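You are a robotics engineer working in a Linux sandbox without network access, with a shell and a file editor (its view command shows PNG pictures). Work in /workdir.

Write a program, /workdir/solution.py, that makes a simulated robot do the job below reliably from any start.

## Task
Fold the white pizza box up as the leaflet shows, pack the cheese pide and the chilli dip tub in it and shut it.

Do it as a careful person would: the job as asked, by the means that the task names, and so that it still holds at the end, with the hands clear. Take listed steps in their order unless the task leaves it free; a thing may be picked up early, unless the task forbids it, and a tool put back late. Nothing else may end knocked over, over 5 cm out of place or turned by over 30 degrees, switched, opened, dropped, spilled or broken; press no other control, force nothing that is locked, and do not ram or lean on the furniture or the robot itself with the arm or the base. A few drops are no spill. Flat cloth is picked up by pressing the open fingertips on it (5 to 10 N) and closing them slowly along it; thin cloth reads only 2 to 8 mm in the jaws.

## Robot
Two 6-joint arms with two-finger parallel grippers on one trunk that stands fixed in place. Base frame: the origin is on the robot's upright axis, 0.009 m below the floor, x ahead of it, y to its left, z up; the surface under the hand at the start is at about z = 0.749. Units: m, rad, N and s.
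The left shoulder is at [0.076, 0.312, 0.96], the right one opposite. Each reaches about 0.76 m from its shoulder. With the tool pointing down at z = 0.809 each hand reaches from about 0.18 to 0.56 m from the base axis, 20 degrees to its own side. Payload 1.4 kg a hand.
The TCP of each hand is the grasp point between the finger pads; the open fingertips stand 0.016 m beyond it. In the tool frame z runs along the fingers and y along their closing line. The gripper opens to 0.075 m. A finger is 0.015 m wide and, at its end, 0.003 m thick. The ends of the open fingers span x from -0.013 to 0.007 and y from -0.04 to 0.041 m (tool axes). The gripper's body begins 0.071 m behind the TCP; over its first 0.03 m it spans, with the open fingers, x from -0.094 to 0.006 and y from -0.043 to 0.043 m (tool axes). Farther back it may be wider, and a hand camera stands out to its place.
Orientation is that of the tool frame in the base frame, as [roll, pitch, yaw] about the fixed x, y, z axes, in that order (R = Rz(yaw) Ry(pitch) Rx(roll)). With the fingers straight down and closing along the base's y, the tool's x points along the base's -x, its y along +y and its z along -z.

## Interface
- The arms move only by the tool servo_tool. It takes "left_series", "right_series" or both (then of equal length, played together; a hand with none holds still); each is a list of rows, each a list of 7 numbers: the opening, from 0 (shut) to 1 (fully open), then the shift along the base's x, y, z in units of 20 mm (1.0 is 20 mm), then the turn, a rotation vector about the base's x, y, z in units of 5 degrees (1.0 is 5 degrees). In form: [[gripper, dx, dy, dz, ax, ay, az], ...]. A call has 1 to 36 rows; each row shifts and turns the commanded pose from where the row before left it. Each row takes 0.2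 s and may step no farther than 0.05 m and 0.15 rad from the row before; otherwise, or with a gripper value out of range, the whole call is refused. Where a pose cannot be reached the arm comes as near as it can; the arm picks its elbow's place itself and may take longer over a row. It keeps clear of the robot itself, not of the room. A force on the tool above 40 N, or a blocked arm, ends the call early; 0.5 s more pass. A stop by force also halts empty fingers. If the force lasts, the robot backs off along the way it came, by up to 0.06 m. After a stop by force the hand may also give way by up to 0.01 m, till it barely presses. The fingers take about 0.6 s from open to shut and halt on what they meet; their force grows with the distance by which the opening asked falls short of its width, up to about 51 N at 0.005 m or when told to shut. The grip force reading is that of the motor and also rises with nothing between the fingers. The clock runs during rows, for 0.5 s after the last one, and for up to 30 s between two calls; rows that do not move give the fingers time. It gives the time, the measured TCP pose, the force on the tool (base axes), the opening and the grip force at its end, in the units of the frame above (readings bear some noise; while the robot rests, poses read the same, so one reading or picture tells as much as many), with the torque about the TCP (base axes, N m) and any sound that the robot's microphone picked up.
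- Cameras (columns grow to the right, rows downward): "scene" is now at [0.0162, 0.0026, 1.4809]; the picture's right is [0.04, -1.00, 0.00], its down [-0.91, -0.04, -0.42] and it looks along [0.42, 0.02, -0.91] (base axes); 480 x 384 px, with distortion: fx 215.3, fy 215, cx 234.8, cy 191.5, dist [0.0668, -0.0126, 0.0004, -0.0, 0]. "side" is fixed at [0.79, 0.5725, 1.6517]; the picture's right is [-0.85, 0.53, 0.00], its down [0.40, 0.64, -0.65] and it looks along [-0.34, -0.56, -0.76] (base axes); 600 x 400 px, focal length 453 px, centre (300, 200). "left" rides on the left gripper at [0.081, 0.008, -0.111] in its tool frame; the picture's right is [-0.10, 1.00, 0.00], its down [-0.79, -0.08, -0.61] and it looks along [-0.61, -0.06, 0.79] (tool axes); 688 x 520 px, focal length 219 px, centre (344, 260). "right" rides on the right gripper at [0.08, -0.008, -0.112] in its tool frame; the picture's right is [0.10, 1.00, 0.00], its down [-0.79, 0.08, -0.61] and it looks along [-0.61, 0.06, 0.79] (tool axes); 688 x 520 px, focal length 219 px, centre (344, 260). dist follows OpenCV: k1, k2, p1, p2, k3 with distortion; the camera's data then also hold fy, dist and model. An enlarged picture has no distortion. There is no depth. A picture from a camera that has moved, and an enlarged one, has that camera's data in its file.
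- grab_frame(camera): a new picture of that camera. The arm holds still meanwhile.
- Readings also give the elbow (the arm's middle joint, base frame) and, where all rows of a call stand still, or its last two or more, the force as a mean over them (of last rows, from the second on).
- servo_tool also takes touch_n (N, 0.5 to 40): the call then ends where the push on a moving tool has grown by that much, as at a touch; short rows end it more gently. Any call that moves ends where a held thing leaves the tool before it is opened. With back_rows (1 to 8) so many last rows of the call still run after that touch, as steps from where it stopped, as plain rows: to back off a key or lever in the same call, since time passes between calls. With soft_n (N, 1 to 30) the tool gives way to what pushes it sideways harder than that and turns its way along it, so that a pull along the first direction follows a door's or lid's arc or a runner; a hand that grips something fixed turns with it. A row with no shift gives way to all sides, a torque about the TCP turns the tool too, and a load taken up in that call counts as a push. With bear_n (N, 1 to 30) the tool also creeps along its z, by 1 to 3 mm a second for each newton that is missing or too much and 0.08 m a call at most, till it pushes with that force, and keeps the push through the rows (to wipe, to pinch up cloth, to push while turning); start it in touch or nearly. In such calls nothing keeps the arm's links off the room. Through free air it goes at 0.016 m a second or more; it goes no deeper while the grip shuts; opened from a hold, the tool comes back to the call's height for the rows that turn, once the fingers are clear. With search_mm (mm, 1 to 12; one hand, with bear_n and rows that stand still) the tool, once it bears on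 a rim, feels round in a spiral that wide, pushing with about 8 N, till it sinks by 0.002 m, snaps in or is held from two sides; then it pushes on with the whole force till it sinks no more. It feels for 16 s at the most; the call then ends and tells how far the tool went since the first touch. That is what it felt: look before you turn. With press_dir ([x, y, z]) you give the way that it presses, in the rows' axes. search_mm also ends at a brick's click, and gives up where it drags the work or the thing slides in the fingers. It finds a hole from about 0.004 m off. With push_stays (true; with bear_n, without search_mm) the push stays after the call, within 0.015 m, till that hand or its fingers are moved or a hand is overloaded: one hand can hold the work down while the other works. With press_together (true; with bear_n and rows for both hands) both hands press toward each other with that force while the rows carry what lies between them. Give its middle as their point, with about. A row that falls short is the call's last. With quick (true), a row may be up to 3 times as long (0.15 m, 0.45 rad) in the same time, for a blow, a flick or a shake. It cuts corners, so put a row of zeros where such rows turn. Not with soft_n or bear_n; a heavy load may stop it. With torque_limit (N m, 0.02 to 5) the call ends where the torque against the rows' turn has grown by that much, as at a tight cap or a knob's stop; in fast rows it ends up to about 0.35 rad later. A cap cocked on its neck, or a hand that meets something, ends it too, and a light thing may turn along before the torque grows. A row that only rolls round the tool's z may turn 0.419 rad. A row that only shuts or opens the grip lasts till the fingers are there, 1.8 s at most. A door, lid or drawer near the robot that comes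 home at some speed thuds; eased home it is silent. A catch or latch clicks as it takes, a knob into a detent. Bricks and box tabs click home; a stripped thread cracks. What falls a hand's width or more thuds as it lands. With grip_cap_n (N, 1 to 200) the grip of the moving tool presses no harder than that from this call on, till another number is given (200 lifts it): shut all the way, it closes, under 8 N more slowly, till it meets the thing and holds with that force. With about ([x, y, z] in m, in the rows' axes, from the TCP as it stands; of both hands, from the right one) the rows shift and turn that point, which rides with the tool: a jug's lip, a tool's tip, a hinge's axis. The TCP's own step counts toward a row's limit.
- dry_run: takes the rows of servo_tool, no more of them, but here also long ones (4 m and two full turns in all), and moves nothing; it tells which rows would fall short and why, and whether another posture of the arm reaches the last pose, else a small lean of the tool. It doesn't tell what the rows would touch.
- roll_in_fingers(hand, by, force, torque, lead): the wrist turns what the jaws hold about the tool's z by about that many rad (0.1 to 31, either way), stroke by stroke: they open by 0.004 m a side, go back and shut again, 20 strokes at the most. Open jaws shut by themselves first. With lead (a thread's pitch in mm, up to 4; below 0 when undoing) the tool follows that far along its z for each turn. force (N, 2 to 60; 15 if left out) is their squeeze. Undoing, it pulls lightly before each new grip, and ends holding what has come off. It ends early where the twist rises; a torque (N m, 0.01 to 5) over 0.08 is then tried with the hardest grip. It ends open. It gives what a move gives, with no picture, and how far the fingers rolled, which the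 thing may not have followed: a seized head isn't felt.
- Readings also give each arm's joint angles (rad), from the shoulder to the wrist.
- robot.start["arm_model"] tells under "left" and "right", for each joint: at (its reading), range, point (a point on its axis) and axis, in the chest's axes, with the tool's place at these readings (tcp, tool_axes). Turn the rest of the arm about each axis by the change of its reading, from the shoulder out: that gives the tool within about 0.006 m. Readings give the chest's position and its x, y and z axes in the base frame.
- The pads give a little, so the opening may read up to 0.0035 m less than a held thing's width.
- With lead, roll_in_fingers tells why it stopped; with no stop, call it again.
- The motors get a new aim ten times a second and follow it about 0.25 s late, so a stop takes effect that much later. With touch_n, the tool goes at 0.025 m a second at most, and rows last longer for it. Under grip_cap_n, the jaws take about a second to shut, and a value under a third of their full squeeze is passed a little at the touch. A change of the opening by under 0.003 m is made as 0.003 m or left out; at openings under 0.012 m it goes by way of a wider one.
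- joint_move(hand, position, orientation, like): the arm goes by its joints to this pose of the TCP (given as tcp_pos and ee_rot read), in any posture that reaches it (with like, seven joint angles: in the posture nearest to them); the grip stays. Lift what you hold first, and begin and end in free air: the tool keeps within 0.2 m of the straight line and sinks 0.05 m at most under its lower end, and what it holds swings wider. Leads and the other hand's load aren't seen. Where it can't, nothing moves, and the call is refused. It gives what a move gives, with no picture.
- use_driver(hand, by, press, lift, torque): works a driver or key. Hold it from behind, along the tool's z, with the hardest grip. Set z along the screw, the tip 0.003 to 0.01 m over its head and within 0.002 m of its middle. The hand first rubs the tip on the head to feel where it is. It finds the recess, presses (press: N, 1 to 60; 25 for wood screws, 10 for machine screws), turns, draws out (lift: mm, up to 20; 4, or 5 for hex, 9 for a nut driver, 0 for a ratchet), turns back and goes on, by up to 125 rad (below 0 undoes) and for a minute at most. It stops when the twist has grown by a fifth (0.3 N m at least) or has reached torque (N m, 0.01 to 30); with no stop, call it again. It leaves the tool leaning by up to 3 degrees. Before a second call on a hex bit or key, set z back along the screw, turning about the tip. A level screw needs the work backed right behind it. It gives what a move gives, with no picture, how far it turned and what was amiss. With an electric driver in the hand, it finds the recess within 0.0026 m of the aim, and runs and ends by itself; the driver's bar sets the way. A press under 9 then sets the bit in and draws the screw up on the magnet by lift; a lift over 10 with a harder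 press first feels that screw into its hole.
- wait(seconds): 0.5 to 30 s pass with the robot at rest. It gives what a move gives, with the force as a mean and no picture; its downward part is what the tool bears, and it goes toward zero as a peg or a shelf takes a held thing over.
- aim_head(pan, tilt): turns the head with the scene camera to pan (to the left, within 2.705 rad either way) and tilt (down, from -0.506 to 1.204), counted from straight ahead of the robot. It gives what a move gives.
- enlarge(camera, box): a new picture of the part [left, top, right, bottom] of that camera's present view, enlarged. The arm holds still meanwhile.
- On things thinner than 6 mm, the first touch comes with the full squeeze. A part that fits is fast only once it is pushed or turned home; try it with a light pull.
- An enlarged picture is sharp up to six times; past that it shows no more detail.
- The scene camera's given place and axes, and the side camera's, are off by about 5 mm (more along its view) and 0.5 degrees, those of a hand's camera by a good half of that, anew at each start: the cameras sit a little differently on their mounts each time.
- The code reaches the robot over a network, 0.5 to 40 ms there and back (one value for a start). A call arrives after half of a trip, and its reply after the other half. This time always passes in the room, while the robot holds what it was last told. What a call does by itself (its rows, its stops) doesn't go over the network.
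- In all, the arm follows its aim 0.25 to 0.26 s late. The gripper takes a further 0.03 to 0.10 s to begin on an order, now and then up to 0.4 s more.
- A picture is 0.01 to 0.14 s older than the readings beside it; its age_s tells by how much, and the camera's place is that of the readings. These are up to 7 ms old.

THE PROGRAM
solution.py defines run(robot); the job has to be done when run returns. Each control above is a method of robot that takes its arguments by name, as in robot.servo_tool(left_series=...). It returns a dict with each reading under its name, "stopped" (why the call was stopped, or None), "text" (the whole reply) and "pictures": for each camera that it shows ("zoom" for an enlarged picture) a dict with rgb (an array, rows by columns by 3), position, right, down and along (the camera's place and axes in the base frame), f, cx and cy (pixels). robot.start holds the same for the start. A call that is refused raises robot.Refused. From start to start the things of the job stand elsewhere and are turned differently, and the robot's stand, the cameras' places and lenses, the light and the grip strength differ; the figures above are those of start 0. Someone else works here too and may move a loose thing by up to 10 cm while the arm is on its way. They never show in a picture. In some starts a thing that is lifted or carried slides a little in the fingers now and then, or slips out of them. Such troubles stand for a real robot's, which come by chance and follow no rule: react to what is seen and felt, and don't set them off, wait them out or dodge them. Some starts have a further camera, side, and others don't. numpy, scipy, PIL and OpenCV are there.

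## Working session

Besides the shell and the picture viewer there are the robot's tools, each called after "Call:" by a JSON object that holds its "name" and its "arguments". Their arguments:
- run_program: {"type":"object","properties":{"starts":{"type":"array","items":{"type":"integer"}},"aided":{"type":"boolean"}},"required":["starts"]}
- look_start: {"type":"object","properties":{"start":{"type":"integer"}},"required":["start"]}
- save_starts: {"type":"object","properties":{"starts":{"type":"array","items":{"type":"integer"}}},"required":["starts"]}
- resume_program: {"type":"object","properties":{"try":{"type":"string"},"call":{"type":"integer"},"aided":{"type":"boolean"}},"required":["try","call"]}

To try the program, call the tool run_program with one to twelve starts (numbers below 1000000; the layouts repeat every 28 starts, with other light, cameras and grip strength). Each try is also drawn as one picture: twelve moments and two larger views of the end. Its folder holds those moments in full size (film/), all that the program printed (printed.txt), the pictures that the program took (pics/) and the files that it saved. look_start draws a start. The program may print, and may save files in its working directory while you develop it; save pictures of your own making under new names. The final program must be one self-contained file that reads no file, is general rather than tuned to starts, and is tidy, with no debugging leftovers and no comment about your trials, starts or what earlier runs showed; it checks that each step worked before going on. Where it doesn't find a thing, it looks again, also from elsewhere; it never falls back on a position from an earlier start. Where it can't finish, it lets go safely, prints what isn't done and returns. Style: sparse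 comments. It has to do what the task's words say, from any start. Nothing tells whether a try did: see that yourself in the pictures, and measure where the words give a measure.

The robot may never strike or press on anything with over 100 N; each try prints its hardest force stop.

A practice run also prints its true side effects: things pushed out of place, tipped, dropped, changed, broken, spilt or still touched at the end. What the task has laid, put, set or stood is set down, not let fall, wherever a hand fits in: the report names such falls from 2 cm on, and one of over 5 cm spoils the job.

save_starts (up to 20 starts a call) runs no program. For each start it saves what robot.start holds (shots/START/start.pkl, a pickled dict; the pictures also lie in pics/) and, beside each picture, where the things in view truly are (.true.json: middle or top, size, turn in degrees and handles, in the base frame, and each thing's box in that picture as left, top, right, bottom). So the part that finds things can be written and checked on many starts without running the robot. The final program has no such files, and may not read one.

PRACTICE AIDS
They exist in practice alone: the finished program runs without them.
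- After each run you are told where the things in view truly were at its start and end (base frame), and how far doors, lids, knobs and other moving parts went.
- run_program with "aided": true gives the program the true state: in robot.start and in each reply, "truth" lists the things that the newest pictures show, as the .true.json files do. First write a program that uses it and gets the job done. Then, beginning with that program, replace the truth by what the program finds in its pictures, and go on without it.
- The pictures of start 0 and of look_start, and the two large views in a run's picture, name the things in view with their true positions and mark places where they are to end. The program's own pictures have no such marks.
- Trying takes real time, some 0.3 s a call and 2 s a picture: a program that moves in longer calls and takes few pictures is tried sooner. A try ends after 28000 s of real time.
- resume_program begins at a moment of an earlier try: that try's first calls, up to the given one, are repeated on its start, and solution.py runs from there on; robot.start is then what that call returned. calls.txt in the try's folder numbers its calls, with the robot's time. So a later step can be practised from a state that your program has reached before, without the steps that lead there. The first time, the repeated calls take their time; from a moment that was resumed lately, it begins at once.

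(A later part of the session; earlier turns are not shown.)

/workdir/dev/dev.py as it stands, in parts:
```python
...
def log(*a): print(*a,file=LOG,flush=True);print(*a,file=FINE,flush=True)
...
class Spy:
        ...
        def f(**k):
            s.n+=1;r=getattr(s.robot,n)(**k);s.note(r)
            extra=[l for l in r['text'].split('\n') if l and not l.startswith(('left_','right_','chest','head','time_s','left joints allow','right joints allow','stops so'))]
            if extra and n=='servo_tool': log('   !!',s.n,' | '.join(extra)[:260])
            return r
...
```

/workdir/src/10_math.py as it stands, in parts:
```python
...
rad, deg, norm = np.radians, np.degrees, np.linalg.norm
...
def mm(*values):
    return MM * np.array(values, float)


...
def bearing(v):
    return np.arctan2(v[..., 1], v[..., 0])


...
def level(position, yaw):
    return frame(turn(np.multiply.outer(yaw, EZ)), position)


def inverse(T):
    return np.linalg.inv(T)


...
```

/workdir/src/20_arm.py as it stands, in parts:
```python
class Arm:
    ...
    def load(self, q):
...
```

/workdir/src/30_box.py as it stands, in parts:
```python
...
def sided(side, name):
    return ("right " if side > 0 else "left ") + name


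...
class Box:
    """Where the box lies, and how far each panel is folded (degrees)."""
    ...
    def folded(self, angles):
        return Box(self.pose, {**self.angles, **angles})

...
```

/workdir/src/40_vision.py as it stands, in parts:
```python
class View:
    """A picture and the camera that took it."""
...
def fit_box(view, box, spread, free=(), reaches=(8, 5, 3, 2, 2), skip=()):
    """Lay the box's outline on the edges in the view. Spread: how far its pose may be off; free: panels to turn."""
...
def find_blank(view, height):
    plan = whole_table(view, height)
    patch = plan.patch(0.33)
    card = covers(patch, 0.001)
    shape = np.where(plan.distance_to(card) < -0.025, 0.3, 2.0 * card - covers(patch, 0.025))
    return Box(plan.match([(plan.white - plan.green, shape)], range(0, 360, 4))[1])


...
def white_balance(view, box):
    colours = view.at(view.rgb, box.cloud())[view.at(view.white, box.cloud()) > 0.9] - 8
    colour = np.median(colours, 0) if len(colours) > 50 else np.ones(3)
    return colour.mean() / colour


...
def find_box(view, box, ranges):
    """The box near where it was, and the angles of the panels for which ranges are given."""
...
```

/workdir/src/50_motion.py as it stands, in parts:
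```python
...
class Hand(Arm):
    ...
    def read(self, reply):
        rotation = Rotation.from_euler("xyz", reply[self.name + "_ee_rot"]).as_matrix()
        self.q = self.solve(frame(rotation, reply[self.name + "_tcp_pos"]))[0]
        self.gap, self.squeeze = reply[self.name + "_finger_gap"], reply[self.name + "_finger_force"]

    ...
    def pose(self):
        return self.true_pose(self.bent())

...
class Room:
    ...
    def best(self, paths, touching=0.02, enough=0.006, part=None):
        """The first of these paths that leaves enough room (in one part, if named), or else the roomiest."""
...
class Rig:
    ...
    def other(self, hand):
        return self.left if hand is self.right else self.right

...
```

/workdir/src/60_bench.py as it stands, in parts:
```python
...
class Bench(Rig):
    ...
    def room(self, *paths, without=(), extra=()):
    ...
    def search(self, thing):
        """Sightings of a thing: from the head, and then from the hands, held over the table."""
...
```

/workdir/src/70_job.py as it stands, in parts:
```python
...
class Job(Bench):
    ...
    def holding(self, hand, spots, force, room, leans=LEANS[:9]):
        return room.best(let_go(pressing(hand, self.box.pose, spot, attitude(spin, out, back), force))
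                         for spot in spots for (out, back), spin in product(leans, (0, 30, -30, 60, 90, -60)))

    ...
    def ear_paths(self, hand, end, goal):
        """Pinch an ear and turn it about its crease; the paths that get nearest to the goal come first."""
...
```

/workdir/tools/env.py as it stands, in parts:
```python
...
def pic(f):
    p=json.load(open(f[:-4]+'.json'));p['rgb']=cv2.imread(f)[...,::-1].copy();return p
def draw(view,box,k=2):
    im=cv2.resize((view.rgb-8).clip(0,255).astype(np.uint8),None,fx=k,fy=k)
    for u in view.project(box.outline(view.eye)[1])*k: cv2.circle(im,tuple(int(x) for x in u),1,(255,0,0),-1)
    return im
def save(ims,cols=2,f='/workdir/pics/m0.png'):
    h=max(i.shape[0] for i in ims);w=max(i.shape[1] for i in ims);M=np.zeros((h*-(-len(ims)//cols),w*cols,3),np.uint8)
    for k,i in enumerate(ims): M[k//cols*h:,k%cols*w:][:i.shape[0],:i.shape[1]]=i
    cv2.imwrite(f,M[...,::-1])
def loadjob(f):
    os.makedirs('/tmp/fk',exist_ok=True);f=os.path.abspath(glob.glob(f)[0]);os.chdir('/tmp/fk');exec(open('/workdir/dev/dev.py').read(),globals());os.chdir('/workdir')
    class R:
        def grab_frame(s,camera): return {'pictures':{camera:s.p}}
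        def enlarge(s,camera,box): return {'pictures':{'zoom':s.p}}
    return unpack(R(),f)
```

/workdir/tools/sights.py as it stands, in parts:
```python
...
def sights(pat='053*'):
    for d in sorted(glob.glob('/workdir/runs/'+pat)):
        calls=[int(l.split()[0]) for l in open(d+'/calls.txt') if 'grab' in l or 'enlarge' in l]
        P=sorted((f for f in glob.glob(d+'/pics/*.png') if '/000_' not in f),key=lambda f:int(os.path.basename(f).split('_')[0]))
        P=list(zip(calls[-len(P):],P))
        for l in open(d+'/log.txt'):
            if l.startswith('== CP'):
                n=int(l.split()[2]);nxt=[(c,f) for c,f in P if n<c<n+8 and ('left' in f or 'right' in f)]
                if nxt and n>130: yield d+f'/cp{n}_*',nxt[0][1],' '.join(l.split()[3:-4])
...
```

View /workdir/pics/m0.png

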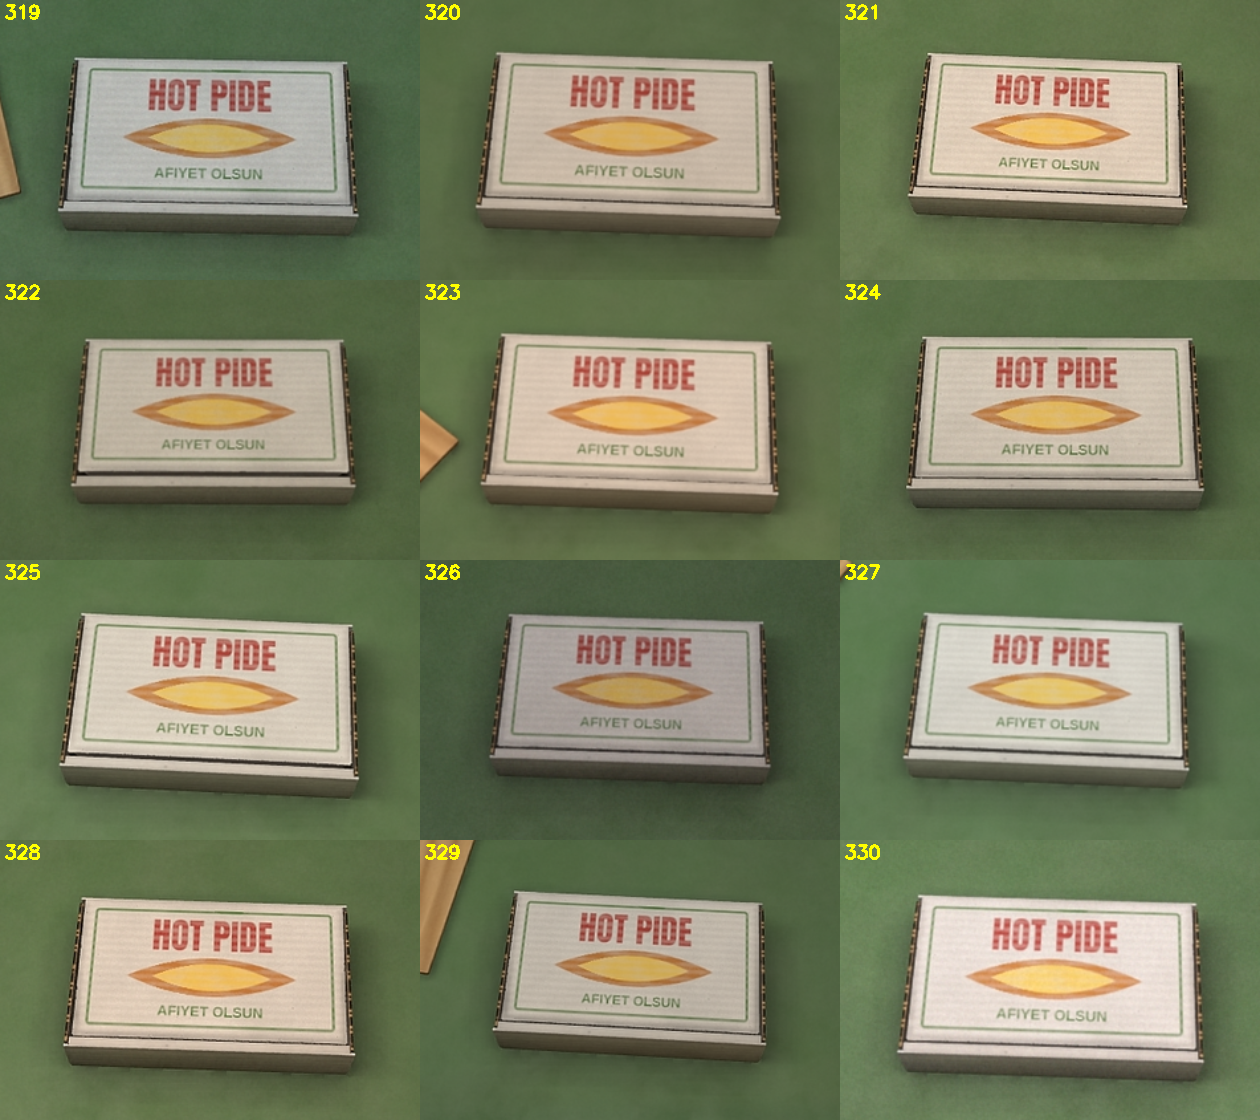

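```bash
cd /workdir && sed -n 300,385p src/70_job.py; ls runs/089_start328/pics | grep zoom.png | tr '\n' ' '; awk '$4=="enlarge"{printf "%s@%s ", $1,$2}' runs/089_start328/calls.txt; echo; sed -n 130,260p runs/089_start328/calls.txt | awk '{printf "%s:%s:%s ", $1,$2,substr($4,1,4)}'
```

```text
    def stopping(self, hand, y, room):
        """Keep the blank from sliding toward this hand, but leave it free to tip."""
        angle = self.box[sided(hand.side, "side")]
        if angle < 25:
            return self.holding(hand, [(145, y)], 18, room)

        def path(lean, back):
            way = Path(hand, self.box.pose).to((165, y, 70), attitude(0, lean + 90 - angle, back), 0)
            way.to((134, y, 3), part="press").to((127, y, 2), speed=20).to((127, y, 0), force=(0, 0, -9))
            return way.to(force=(0, 0, 0), part="leave").to((140, y, 10)).to((165, y, 70))

        return room.best((path(*leans) for leans in product((24, 16, 32), (0, 12, 24))), touching=0.06)

    def fold_side(self, hand, angle):
        name, helper = sided(hand.side, "side"), self.other(hand)
        work = self.room(without=[name]).best(self.side_paths(hand, angle))
        room = self.room(work)
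        hold = self.holding(helper, [(x, y) for x in (10, 35, 60) for y in (0, -30, 30)], 24, room)
        if self.box[name] > 25:
            self.approach(work, hold)
            self.play(work["down"], hold["press"])
        else:
            stop = self.stopping(helper, work.rows[0].point[1], room)
            self.approach(work, stop)
            self.play(work["down"], stop["press"])
            if self.box[sided(helper.side, "side")] > 25:
                slack = np.clip(abs(apply(inverse(self.box.pose), helper.tip())[0]) - 0.125, 0, 0.008)
                work.origin = self.box.pose @ level(helper.side * slack * EX, 0.0)
            self.play(work["under"])
            self.hand_over(stop, hold)
        self.follow(work["fold"], 23)
        self.call("wait", seconds=10)
        self.ease_off(work, hold)

    def ease_off(self, work, hold):
        self.play(work["ease"])
        self.play(work["leave"])
        self.play(hold["leave"])

    def ear_paths(self, hand, end, goal):
        """Pinch an ear and turn it about its crease; the paths that get nearest to the goal come first."""
        box, name, way = self.box.seen_from(hand.side), "right %s ear" % end, 1 if end == "back" else -1
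        now, paths = box[name], []
        for skew, lean, (y, spin) in product((0, 28, 46), (0, -12, 12, -22), ((107, 0), (114, 180))):
            rotation = turn(EY * np.pi / 2) @ attitude(spin + 90 - 90 * way, 0, -way * lean)

            def at(angle, turned=None, rise=0):
                T, S = (box.folded({name: a}).frame_of(name) for a in (angle, angle if turned is None else turned))
                R = S[:3, :3] @ rotation
                return apply(T, mm(146, way * y, 1.5)) / MM - rise * R[:, 2], R

            angles = arc(now + skew, goal, 6)
            angles = angles[Path(hand, self.box.pose, rows=[Row("", *at(a), 0, (0, 0, 0), 0) for a in angles]).solve()[3] > 0.12]
            if len(angles) < 2 or abs(angles[0] - now) > 52:
                continue
            first, last = angles[[0, -1]]
            path = Path(hand, self.box.pose).to(*at(now, first, 45), 36).to(*at(now, first), part="down")
            path.to(*at(first), 0, part="grip", speed=30).to()
            for a in arc(first, last, 14):
                path.to(*at(a), part="fold")
            for a in arc(last, max(rest_after(last) + 5, first), 14):
                path.to(*at(a), part="ease")
            rest = min(a, rest_after(last) + 8)
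            path.to(*at(rest, a), 26, speed=30).to().to(*at(rest, a, 45), part="leave")
            paths.append((abs(goal - last) // 10, path))
        return [path for _, path in sorted(paths, key=lambda pair: pair[0])]

    def fold_ear(self, hand, end, angle):
        room = self.room(without=[sided(hand.side, end + " ear")])
        work = room.best(self.ear_paths(hand, end, angle), touching=0.04, enough=0.003)
        hold = self.holding(self.other(hand), [(x, y) for x in (30, 55, 80) for y in (0, -20, 20)], 16, self.room(work))
        self.approach(work, hold)
        self.play(work["down"], hold["press"])
        self.play(work["grip"], grip_cap_n=40)
        self.play(work["fold"])
        self.call("wait", seconds=6)
        self.ease_off(work, hold)

    def tip_paths(self, hand, wall, angle):
        """Hold a side and stand the box on a wall that lies on the table, which folds that wall."""
        box, panel = self.box.seen_from(hand.side), PANELS[wall]
        y, leans = (16, (-20, -12)) if wall == "front" else (-34, (24, 16, 8))
        for goal, shift, lean in product((angle, angle - 6, angle - 12), (0.12, 0.15, 0.17, 0.09), leans):
            grip = box.frame_of("right side") @ frame(turn(EY * np.pi / 2) @ attitude(0, 0, lean), mm(140, y, 1.5))

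            def at(a, rise=0):
004_zoom.png 084_zoom.png 095_zoom.png 097_zoom.png 107_zoom.png 109_zoom.png 119_zoom.png 121_zoom.png 130_zoom.png 132_zoom.png 175_zoom.png 221_zoom.png 226_zoom.png 229_zoom.png 244_zoom.png 258_zoom.png 271_zoom.png 285_zoom.png 299_zoom.png 311_zoom.png 350_zoom.png 361_zoom.png 363_zoom.png 372_zoom.png 384_zoom.png 402_zoom.png 423_zoom.png 440_zoom.png 442_zoom.png 443_zoom.png 445_zoom.png 458_zoom.png 470_zoom.png 472_zoom.png 473_zoom.png 475_zoom.png 487_zoom.png 489_zoom.png 505_zoom.png 4@4.5 68@100.5 76@124.5 78@124.8 86@147.3 88@147.6 96@170.2 98@170.5 106@186.3 108@186.6 146@257.2 188@330.6 192@342.0 195@352.6 208@394.8 220@431.2 232@464.4 245@505.5 257@541.6 268@575.7 305@634.3 316@666.7 318@667.1 327@686.5 338@722.9 355@775.1 374@832.2 390@880.9 392@882.9 393@883.5 395@884.0 408@908.8 420@940.0 422@940.8 423@941.5 425@941.9 437@968.4 439@968.7 455@1017.8 
130:228.8:serv 131:229.5:serv 132:230.2:serv 133:231.0:serv 134:231.7:serv 135:232.4:serv 136:233.2:serv 137:233.9:serv 138:234.6:serv 139:235.4:serv 140:236.1:serv 141:246.6:wait 142:249.2:serv 143:250.3:serv 144:252.8:serv 145:257.2:serv 146:257.2:enla 147:268.4:serv 148:269.4:wait 149:269.4:grab 150:272.1:serv 151:277.1:serv 152:282.0:serv 153:284.3:serv 154:286.1:serv 155:289.2:serv 156:290.1:serv 157:290.8:serv 158:291.5:serv 159:292.3:serv 160:293.2:serv 161:293.9:serv 162:294.7:serv 163:295.4:serv 164:296.2:serv 165:297.0:serv 166:297.7:serv 167:298.5:serv 168:299.2:serv 169:300.1:serv 170:300.9:serv 171:301.6:serv 172:302.3:serv 173:303.1:serv 174:303.8:serv 175:304.6:serv 176:305.3:serv 177:306.0:serv 178:306.8:serv 179:307.5:serv 180:308.2:serv 181:308.9:serv 182:309.7:serv 183:320.2:wait 184:322.7:serv 185:323.9:serv 186:326.4:serv 187:330.6:serv 188:330.6:enla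 189:340.1:serv 190:341.0:serv 191:341.9:serv 192:342.0:enla 193:351.7:serv 194:352.6:serv 195:352.6:enla 196:360.3:serv 197:365.0:serv 198:366.1:wait 199:366.1:grab 200:369.3:serv 201:371.3:serv 202:376.1:serv 203:382.6:wait 204:386.6:serv 205:387.7:serv 206:390.1:serv 207:394.8:serv 208:394.8:enla 209:401.2:serv 210:402.2:wait 211:402.2:grab 212:405.5:serv 213:408.0:serv 214:413.1:serv 215:419.7:wait 216:423.0:serv 217:424.1:serv 218:426.5:serv 219:431.2:serv 220:431.2:enla 221:437.5:serv 222:438.5:wait 223:438.5:grab 224:441.8:serv 225:443.2:serv 226:445.9:serv 227:452.4:wait 228:456.4:serv 229:457.5:serv 230:459.9:serv 231:464.4:serv 232:464.4:enla 233:471.0:serv 234:476.1:serv 235:477.1:wait 236:477.1:grab 237:480.4:serv 238:482.0:serv 239:486.7:serv 240:493.2:wait 241:497.2:serv 242:498.3:serv 243:500.6:serv 244:505.5:serv 245:505.5:enla 246:511.1:serv 247:512.1:wait 248:512.1:grab 249:515.4:serv 250:517.6:serv 251:523.1:serv 252:529.6:wait 253:533.8:serv 254:534.9:serv 255:537.2:serv 256:541.6:serv 257:541.6:enla 258:546.5:serv 259:547.6:wait 260:547.6:grab 
```

```bash
cd /workdir && cat > /tmp/a.py <<'E'
exec(open('tools/env.py').read())
d='runs/089_start328/pics/'
print(sorted(os.listdir(d))[:14])
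view=View(pic(d+'003_scene.png'))
fit=fit_box(view,find_blank(view,0.74),[0.02]*3+[0,0,0.1],reaches=(4,3,2,2))
gains=white_balance(view,fit.box)
seen=fit_box(View(pic(d+'004_zoom.png'),gains=gains),fit.box,[0.01]*3+[0.008,0.008,0.03]).box
box=Box(level(seen.centre,seen.yaw));corr=box.pose@inverse(seen.pose);table=box.centre[2]
V=lambda n:View(pic(d+'%03d_zoom.png'%n),corr,gains)
v=V(132);box=fit_box(v,find_blank(v,table),[0.02,0.02,0,0,0,0.1]).box
ims=[]
def look(n,**r):
    global box
    v=V(n);f=find_box(v,box,r);box=f.box
    print(n,box.centre*1000,deg(box.yaw),f.share,{k:round(a) for k,a in box.angles.items() if a});ims.append(draw(v,box,1))
look(132)
look(175,**{'right side':(0,120),'right front ear':(-48,6),'right back ear':(-48,6)})
look(221,**{'left side':(0,120),'left front ear':(-48,6),'left back ear':(-48,6)})
pickle.dump((box.pose,box.angles,table),open('/tmp/b221.pkl','wb'))
for n in (226,229,244): look(n,**{'right side':(60,110),'right front ear':(-48,140)})
save(ims[1:5])
E
python3 /tmp/a.py
```

```text
['000_left.json', '000_left.png', '000_right.json', '000_right.png', '000_scene.json', '000_scene.png', '000_side.json', '000_side.png', '003_scene.json', '003_scene.png', '004_zoom.json', '004_zoom.png', '008_left.json', '008_left.png']
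132 [385.78  -4.5  741.29] -86.65755601959266 0.23014256619144602 {}
175 [386.4   -4.59 741.29] -86.47990939930142 0.9914712153518124 {'right side': 88, 'right front ear': -16, 'right back ear': -15}
221 [390.92 -12.63 741.29] -86.4901059494344 0.9751131221719457 {'right side': 88, 'right front ear': -16, 'right back ear': -15, 'left side': 87, 'left front ear': -13, 'left back ear': -10}
226 [390.81 -12.64 741.29] -86.49146314273298 0.9796380090497737 {'right side': 88, 'right front ear': -16, 'right back ear': -15, 'left side': 87, 'left front ear': -13, 'left back ear': -10}
229 [390.81 -12.6  741.29] -86.49493575280708 0.9819004524886877 {'right side': 88, 'right front ear': -16, 'right back ear': -15, 'left side': 87, 'left front ear': -13, 'left back ear': -10}
244 [390.93 -13.32 741.29] -86.36342405375616 0.9548387096774194 {'right side': 87, 'right front ear': 98, 'right back ear': -15, 'left side': 87, 'left front ear': -13, 'left back ear': -10}
```

View /workdir/pics/m0.png

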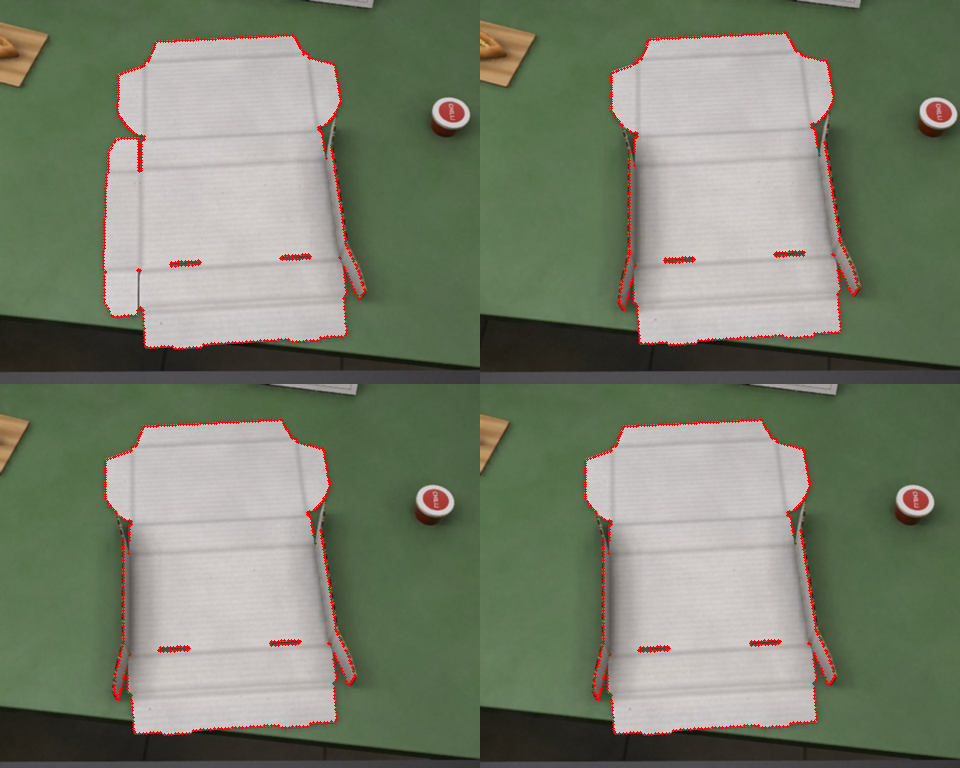

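```bash
cd /workdir && cat dev/dev.py | head -120; ls runs/086_start211 | head -60; grep -n "def holding" -A22 src/*.py; grep -n "def approach" -A32 src/*.py; nproc
```

```text
import pickle,os,time,traceback,json,glob
np.set_printoptions(precision=3,suppress=True,linewidth=200)
LOG=open('log.txt','w');FINE=open('fine.txt','w')
def log(*a): print(*a,file=LOG,flush=True);print(*a,file=FINE,flush=True)
TRUE={'front wall':'front','wall top':'rim','inner wall':'inner','back wall':'back','right lid wing':'right wing','left lid wing':'left wing','lid flap':'flap'}
def short(n): return ''.join(w[0] for w in n.split()).upper().replace('E','') if ' ' in n else n
class Spy:
    def __init__(s,robot): s.robot=robot;s.start=robot.start;s.Refused=robot.Refused;s.n=0;s.T={};s.note(s.start)
    def note(s,r):
        s.fresh=set()
        if 'time_s' in r: s.r=r
        if 'zoom' in r.get('pictures',{}): s.zoom=r['pictures']['zoom']
        for t in r.get('truth') or []:
            n=t['name'].replace('white pizza box ','');s.T[TRUE.get(n,n)]=t;s.fresh.add(TRUE.get(n,n))
    def __getattr__(s,n):
        def f(**k):
            s.n+=1;r=getattr(s.robot,n)(**k);s.note(r)
            extra=[l for l in r['text'].split('\n') if l and not l.startswith(('left_','right_','chest','head','time_s','left joints allow','right joints allow','stops so'))]
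            if extra and n=='servo_tool': log('   !!',s.n,' | '.join(extra)[:260])
            return r
        return f
def state(job):
    T=job.robot.T;b=T.get('white pizza box')
    if not b: return ''
    was=job.__dict__.setdefault('shown',{});a=''
    for n in NAMES:
        if n in T and abs(T[n]['now']-was.get(n,0))>1.9: was[n]=T[n]['now'];a+=f" {short(n)}={T[n]['now']:.0f}"
    p=np.r_[np.array(b['centre'])*1000,b['yaw'],b['tilt']]
    if abs(p-was.setdefault('box',p)).max()>1.9: a+=f" box+{(p-was['box']).round().astype(int)}";was['box']=p
    return a
def trace(job,paths,i=None):
    out=[]
    for p in paths:
        h=p.hand;r=p.rows[-1 if i is None else min(i,len(p.rows)-1)];M=p.origin[:3,:3]*[p.side,1,1]
        at=(apply(h.pose(),[MM*r.edge,-p.side*p.finger*h.gap/2,FINGERTIP])-p.origin[:3,3])@M/MM
        I=lambda v:' '.join(str(int(x)) for x in np.round(v))
        out.append(f"{h.name[0]}.{r.part} ({I(at)}) e({I(at-r.point)}) F({I(h.force()@M)})"+(f" g{h.gap*1000:.0f}" if abs(h.gap/MM-r.gap)>1 else ''))
    if i is None: log('    ',*out,state(job))
    else:
        keep=dict(job.__dict__.get('shown',{}));print('       ',i,*out,state(job),file=FINE);job.shown=keep
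def compare(job,fit,view):
    T=job.robot.T;b=fit.box;t=T.get('white pizza box')
    log('   look',job.robot.n,f"{fit.count}/{len(b.outline(view.eye)[0])}",(b.centre[:2]*1000).round(),round(deg(b.yaw)),((b.centre-t['centre'])[:2]*1000).round() if t else '',*[f"{short(n)}={b[n]:.0f}"+(f"/{T[n]['now']:.0f}"+'?'*(n not in job.robot.fresh) if n in T else '') for n in NAMES if b[n]>10 or T.get(n,{}).get('now',0)>5])
def found(job,thing):
    t=job.robot.T.get({'tub':'chilli dip tub','pide':'cheese pide'}[thing.name]);P=job.places[thing]
    log('   found',thing.name,(P[:2,3]*1000).round(),round(deg(bearing(P[:3,0]))),*(((P[:2,3]-t['centre'][:2])*1000).round(),t['yaw'],t['tilt']) if t else '')
def keep_look(job,box,ranges):
    pickle.dump((job.robot.zoom,job.correction,job.gains,box.pose,box.angles,ranges,{k:v for k,v in job.robot.T.items()},job.robot.fresh),open(f'look{job.robot.n}.pkl','wb'))
def pack(job):
    d={k:v for k,v in job.__dict__.items() if k not in('robot','hands','left','right')}
    d['places']={k.name:v for k,v in job.places.items()}
    for k,v in d.items():
        if isinstance(v,(Box,View,Plan)): d[k]=('obj',type(v).__name__,v.__dict__)
    return d,[h.__dict__ for h in job.hands],job.robot.n,job.robot.r['time_s']
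def unpack(robot,f):
    d,H,n,_=pickle.load(open(f,'rb'));job=Packer.__new__(Packer);job.robot=robot;robot.n=n;job.clicks=0
    def make(c,dd): o=object.__new__(globals()[c]);o.__dict__.update(dd);return o
    for k,v in d.items(): setattr(job,k,make(*v[1:]) if isinstance(v,tuple) and len(v)==3 and isinstance(v[0],str) else v)
    job.places={dict(tub=TUB,pide=PIDE)[k]:v for k,v in d['places'].items()} if 'places' in d else {TUB:level(d['tub']-.032*EZ,0.)}
    job.left,job.right=job.hands=[make('Hand',h) for h in H];return job
def checkpoint(job,tag):
    pickle.dump(pack(job),open(f'cp{job.robot.n}_{job.robot.r["time_s"]:.0f}.pkl','wb'));log('== CP',job.robot.n,tag,'t',round(job.robot.r['time_s']),'real',round(time.time()-T0))
T0=time.time()
def oops():
    import sys;e=sys.exc_info()[1];log('ERROR',repr(e),[(f.name,f.lineno) for f in traceback.extract_tb(e.__traceback__)[2:]])
def run(robot):
    robot=Spy(robot);t=robot.start['time_s']
    if t>1:
        f=glob.glob(f'/workdir/runs/{FROM}_*.pkl')[0];log('resume',f);job=unpack(robot,f)
    else: job=Packer(robot)
    try: script(job,t>1)
    except Exception: oops()
def snap(job,*hands):
    for h in hands: job.robot.grab_frame(camera=getattr(h,'name',h))
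TRIED=[]
def numbered(paths):
    TRIED.clear()
    for i,p in enumerate(paths): p.number=i;TRIED.append(p);yield p
def why(room,touching,n=6):
    for p in TRIED[::max(1,len(TRIED)//n)|1]:
        rows=p.rows[::-2];q,push,g,m=p.pick(rows).solve();c,r,h=p.hand.balls(q,g);b=np.maximum(c-p.hand.shoulder-mm(90,0,-75),0);big=9*(h<=touching)
        D=dict(things=room.tree.query(c)[0]-r-.002+big,table=c[...,2]-room.table-r-.002+big,plate=np.hypot(b[...,0],b[...,2])-r-.016)
        if room.arms: D['arm']=np.min([t.query(c)[0]-r-s-.024 for t,s in room.arms],0)
        w=lambda d:np.unravel_index(d.argmin(),d.shape)
        log('  why',p.number,p.hand.name,*(['reach',round(m.min(),2),rows[m.argmin()].part,q[m.argmin()].round(2)] if m.min()<.1 else []),*[f"{k} {d.min()*1000:.0f} {rows[w(d)[0]].part} h{h[w(d)[1]]*1000:.0f}" for k,d in D.items() if d.min()<.004])
def from_step(job,first,last=None):
    """run work() from the step with this name (nth=..) on"""
    orig=job.achieve;st={'on':False}
    def ach(task,*a,**k):
        st["on"]|=task.endswith(first)
        if st['on'] and last and last in task: raise Failed('stop here')
        if st['on']: orig(task,*a,**k)
    Packer.achieve_=Packer.achieve;orig=job.achieve_;Packer.achieve=lambda s,*a,**k:ach(*a,**k);job.work()
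def by_rows(job,*parts):
    old=Packer.play
    def play(s,*paths,**k):
        if paths[0].rows[0].part in parts:
            for i in range(max(len(p.rows) for p in paths)): old(s,*[p.pick([p.rows[min(i,len(p.rows)-1)]]) for p in paths],**k)
        else: old(s,*paths,**k)
    Packer.play=play
calls.txt
cp117_192.pkl
cp158_265.pkl
cp171_308.pkl
cp195_377.pkl
cp208_419.pkl
cp232_486.pkl
cp243_519.pkl
cp282_580.pkl
cp293_612.pkl
cp304_633.pkl
cp315_671.pkl
cp330_720.pkl
cp347_770.pkl
cp364_821.pkl
cp375_842.pkl
cp392_873.pkl
cp409_902.pkl
cp425_951.pkl
cp4_7.pkl
cp66_104.pkl
cp78_122.pkl
film
film.png
fine.txt
log.txt
look117.pkl
look158.pkl
look171.pkl
look183.pkl
look195.pkl
look208.pkl
look220.pkl
look232.pkl
look243.pkl
look282.pkl
look293.pkl
look304.pkl
look315.pkl
look330.pkl
look347.pkl
look364.pkl
look375.pkl
look376.pkl
look390.pkl
look393.pkl
look407.pkl
look76.pkl
pics
printed.txt
solution.py
src/70_job.py:263:    def holding(self, hand, spots, force, room, leans=LEANS[:9]):
src/70_job.py-264-        return room.best(let_go(pressing(hand, self.box.pose, spot, attitude(spin, out, back), force))
src/70_job.py-265-                         for spot in spots for (out, back), spin in product(leans, (0, 30, -30, 60, 90, -60)))
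src/70_job.py-266-
src/70_job.py-267-    def approach(self, *paths):
src/70_job.py-268-        """Bring the hands over their work, and make sure that the box is still there."""
src/70_job.py-269-        self.travel(self.room(), *paths)
src/70_job.py-270-        if not any(self.sight(path.hand) for path in paths):
src/70_job.py-271-            raise Failed("the box is not where it was seen")
src/70_job.py-272-
src/70_job.py-273-    def hand_over(self, leaving, holding, *beside):
src/70_job.py-274-        self.play(leaving["leave"])
src/70_job.py-275-        self.travel(self.room(*beside), holding)
src/70_job.py-276-        self.play(holding["press"])
src/70_job.py-277-
src/70_job.py-278-    def side_paths(self, hand, angle):
src/70_job.py-279-        """Get a finger under a flat side, or behind one that stands, and fold it to an angle."""
src/70_job.py-280-        now = self.box[sided(hand.side, "side")]
src/70_job.py-281-        for flattest, y, back in product((55, 48, 42), (-10, -35, 15, 35, 52), (0, 12, 24)):
src/70_job.py-282-            path = Path(hand, self.box.pose, finger=1)
src/70_job.py-283-
src/70_job.py-284-            def push(angles, part):
src/70_job.py-285-                for a in angles:
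src/70_job.py:267:    def approach(self, *paths):
src/70_job.py-268-        """Bring the hands over their work, and make sure that the box is still there."""
src/70_job.py-269-        self.travel(self.room(), *paths)
src/70_job.py-270-        if not any(self.sight(path.hand) for path in paths):
src/70_job.py-271-            raise Failed("the box is not where it was seen")
src/70_job.py-272-
src/70_job.py-273-    def hand_over(self, leaving, holding, *beside):
src/70_job.py-274-        self.play(leaving["leave"])
src/70_job.py-275-        self.travel(self.room(*beside), holding)
src/70_job.py-276-        self.play(holding["press"])
src/70_job.py-277-
src/70_job.py-278-    def side_paths(self, hand, angle):
src/70_job.py-279-        """Get a finger under a flat side, or behind one that stands, and fold it to an angle."""
src/70_job.py-280-        now = self.box[sided(hand.side, "side")]
src/70_job.py-281-        for flattest, y, back in product((55, 48, 42), (-10, -35, 15, 35, 52), (0, 12, 24)):
src/70_job.py-282-            path = Path(hand, self.box.pose, finger=1)
src/70_job.py-283-
src/70_job.py-284-            def push(angles, part):
src/70_job.py-285-                for a in angles:
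src/70_job.py-286-                    point = on_panel({"right side": a}, "right side", (155, y, 0))
src/70_job.py-287-                    force = np.interp(a, (15, 130, 150), (2, 4, 16)) * (part == "fold") * turn(-EY * rad(a))[:, 2]
src/70_job.py-288-                    path.to(point, attitude(0, np.clip(66 - 0.75 * a, 0, flattest), back), force=force, edge=0, part=part)
src/70_job.py-289-
src/70_job.py-290-            if now > 25:
src/70_job.py-291-                path.to((175, y, 70), attitude(0, np.clip(80 - 0.75 * now, 0, flattest), back), OPEN)
src/70_job.py-292-                path.to((175, y, 15), part="down")
src/70_job.py-293-                push([now - 12], "down")
src/70_job.py-294-            else:
src/70_job.py-295-                roll_under(path, y, flattest)
src/70_job.py-296-            push(arc(max(now - 4, 15), angle), "fold")
src/70_job.py-297-            push(arc(angle, rest_after(angle) - 12, 12), "ease")
src/70_job.py-298-            yield path.to((140, y, 70), part="leave")
src/70_job.py-299-
2
```

```bash
cd /workdir && cat > /tmp/mc.py <<'E'
exec(open('tools/env.py').read())
import re
rng=np.random.default_rng(int(sys.argv[1]))
runs=sorted(glob.glob('runs/08[346]_start*'))[int(sys.argv[1])::2]
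pose,angles,table=pickle.load(open('/tmp/b221.pkl','rb'))
for r in runs:
    m=re.search(r'== CP (\d+) fold the left side',open(r+'/log.txt').read())
    job=loadjob(f'{r}/cp{m[1]}_*.pkl');b0=job.box
    out=[]
    for k in range(3):
        job.box=b0 if k==0 else Box(level(np.r_[pose[:2,3],b0.centre[2]],bearing(pose[:3,0])),angles) if k==1 else Box(b0.pose@level(mm(*rng.uniform(-15,15,2),0),rad(rng.uniform(-5,5))),b0.angles)
        for hand in (job.right,job.left):
            t=time.time();res=''
            try:
                paths=job.ear_paths(hand,'front',154)
                work=job.room(without=[sided(hand.side,'front ear')]).best(paths,touching=0.04,enough=0.003);res=f'w{paths.index(work)}/{len(paths)}'
                hold=job.holding(job.other(hand),[(x,y) for x in (30,55,80) for y in (0,-20,20)],16,job.room(work));res+=f' h{hold.number}'
            except Failed: res+=' FAIL'
            out.append(f'{hand.name[0]}:{res} {time.time()-t:.0f}s')
            job.box=job.box.folded({sided(hand.side,'front ear'):95,sided(hand.side,'back ear'):92})
    print(r[5:],(b0.centre[:2]*1000).round(),round(deg(b0.yaw)),' | '.join(out),flush=True)
E
export OMP_NUM_THREADS=1; (timeout 500 python3 /tmp/mc.py 0 > /tmp/o0 2>&1 &  timeout 500 python3 /tmp/mc.py 1 > /tmp/o1 2>&1; wait); cat /tmp/o0 /tmp/o1
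```

```text
083_start33 [389.  -0.] -93 r:w1/24 h12 1s | l:w1/23 h12 1s | r:w0/20 h138 2s | l:w0/24 h204 4s | r:w5/24 h12 1s | l:w2/21 h444 7s
083_start35 [388.   5.] -91 r:w0/23 h192 3s | l:w0/24 h30 1s | r:w0/20 h138 2s | l:w8/24 h204 3s | r:w2/20 h192 3s | l:w4/24 h30 1s
Traceback (most recent call last):
  File "/tmp/mc.py", line 8, in <module>
    job=loadjob(f'{r}/cp{m[1]}_*.pkl');b0=job.box
                         ~^^^
TypeError: 'NoneType' object is not subscriptable
083_start34 [383.  -8.] -88 r:w0/22 h138 2s | l:w1/24 h12 1s | r:w0/20 h138 2s | l:w0/24 h204 3s | r:w0/23 h138 2s | l:w0/24 h30 1s
083_start36 [388.  -9.] -92 r:w1/23 h12 1s | l:w4/24 h30 1s | r:w0/20 h138 2s | l:w8/24 h204 3s | r:w11/23 h0 1s | l:w0/24 h30 1s
083_start38 [378.   2.] -91 r:w0/24 h138 2s | l:w0/24 h30 1s | r:w0/20 h138 2s | l:w0/24 h204 3s | r:w0/24 h138 2s | l:w1/24 h12 1s
083_start41 [391.  -1.] -92 r:w2/14 h12 1s | l:w6/21 h30 1s | r:w1/18 FAIL 7s | l:w0/24 h204 3s | r:w0/14 FAIL 8s | l:w0/20 h30 1s
083_start48 [387. -12.] -86 r:w2/20 h138 2s | l:w0/24 h30 1s | r:w0/20 h138 2s | l:w1/24 h12 1s | r:w0/21 h138 2s | l:w0/24 h30 1s
083_start54 [390.  -2.] -87 r:w0/22 h104 2s | l:w0/24 h30 1s | r:w0/20 h138 2s | l:w0/24 h204 3s | r:w0/23 h138 2s | l:w0/24 h30 1s
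084_start202 [385.  -8.] -88 r:w0/21 h138 2s | l:w8/24 h30 1s | r:w0/20 h138 2s | l:w1/24 h12 1s | r:w0/21 h138 2s | l:w5/24 h12 1s
084_start204 [385.  -5.] -91 r:w0/23 h138 2s | l:w0/23 h174 3s | r:w1/19 FAIL 7s | l:w0/24 h204 3s | r:w0/20 h138 2s | l:w0/24 h193 3s
084_start206 [381.   6.] -92 r:w6/17 h30 1s | l:w3/23 h138 2s | r:w0/20 h138 2s | l:w8/24 h204 3s | r:w3/15 h48 1s | l:w3/23 h138 2s
084_start208 [353.  -5.] -99 r:w9/21 h30 1s | l:w0/12 h30 1s | r:w1/18 FAIL 7s | l:w0/24 h204 3s | r:w8/20 h30 1s | l:w4/16 h12 1s
084_start210 [384.  -8.] -95 r:w1/24 h12 1s | l:w1/18 h463 7s | r:w0/20 h138 2s | l:w0/24 h193 3s | r:w9/24 h12 1s | l:w2/20 h30 1s
084_start48 [389. -12.] -88 r:w0/20 h138 2s | l:w0/23 h336 5s | r:w0/20 h138 2s | l:w1/24 h12 1s | r:w0/17 FAIL 6s | l:w0/24 h336 5s
086_start223 [388.   5.] -88 r:w0/23 h138 2s | l:w0/24 h174 3s | r:w2/20 h138 2s | l:w0/24 h204 3s | r:w0/24 h138 2s | l:w0/23 h174 3s
086_start225 [387.  -3.] -90 r:w3/23 h138 2s | l:w0/23 h30 1s | r:w0/20 h138 2s | l:w0/24 h193 3s | r:w0/21 h138 2s | l:w0/23 h30 1s
086_start227 [371. -25.] -85 r:w0/18 h30 1s | l:w1/24 h12 1s | r:w6/18 h12 1s | l:w0/24 h204 3s | r:w5/17 h0 0s | l:w3/24 h0 0s
086_start252 [383. -27.] -93 r:w1/23 h12 1s | l:w1/23 h12 1s | r:w1/18 FAIL 7s | l:w0/24 h204 3s | r:w0/21 h138 2s | l:w0/24 h204 3s
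086_start254 [384.  -2.] -91 r:w0/23 h138 2s | l:w0/23 h174 3s | r:w1/20 FAIL 6s | l:w1/24 h12 1s | r:w0/21 h138 2s | l:w0/23 h174 3s
086_start256 [351.  -2.] -99 r:w12/24 h12 1s | l:w6/18 h0 0s | r:w0/20 h138 2s | l:w1/24 h12 1s | r:w13/24 h12 1s | l:w9/21 h12 1s
```

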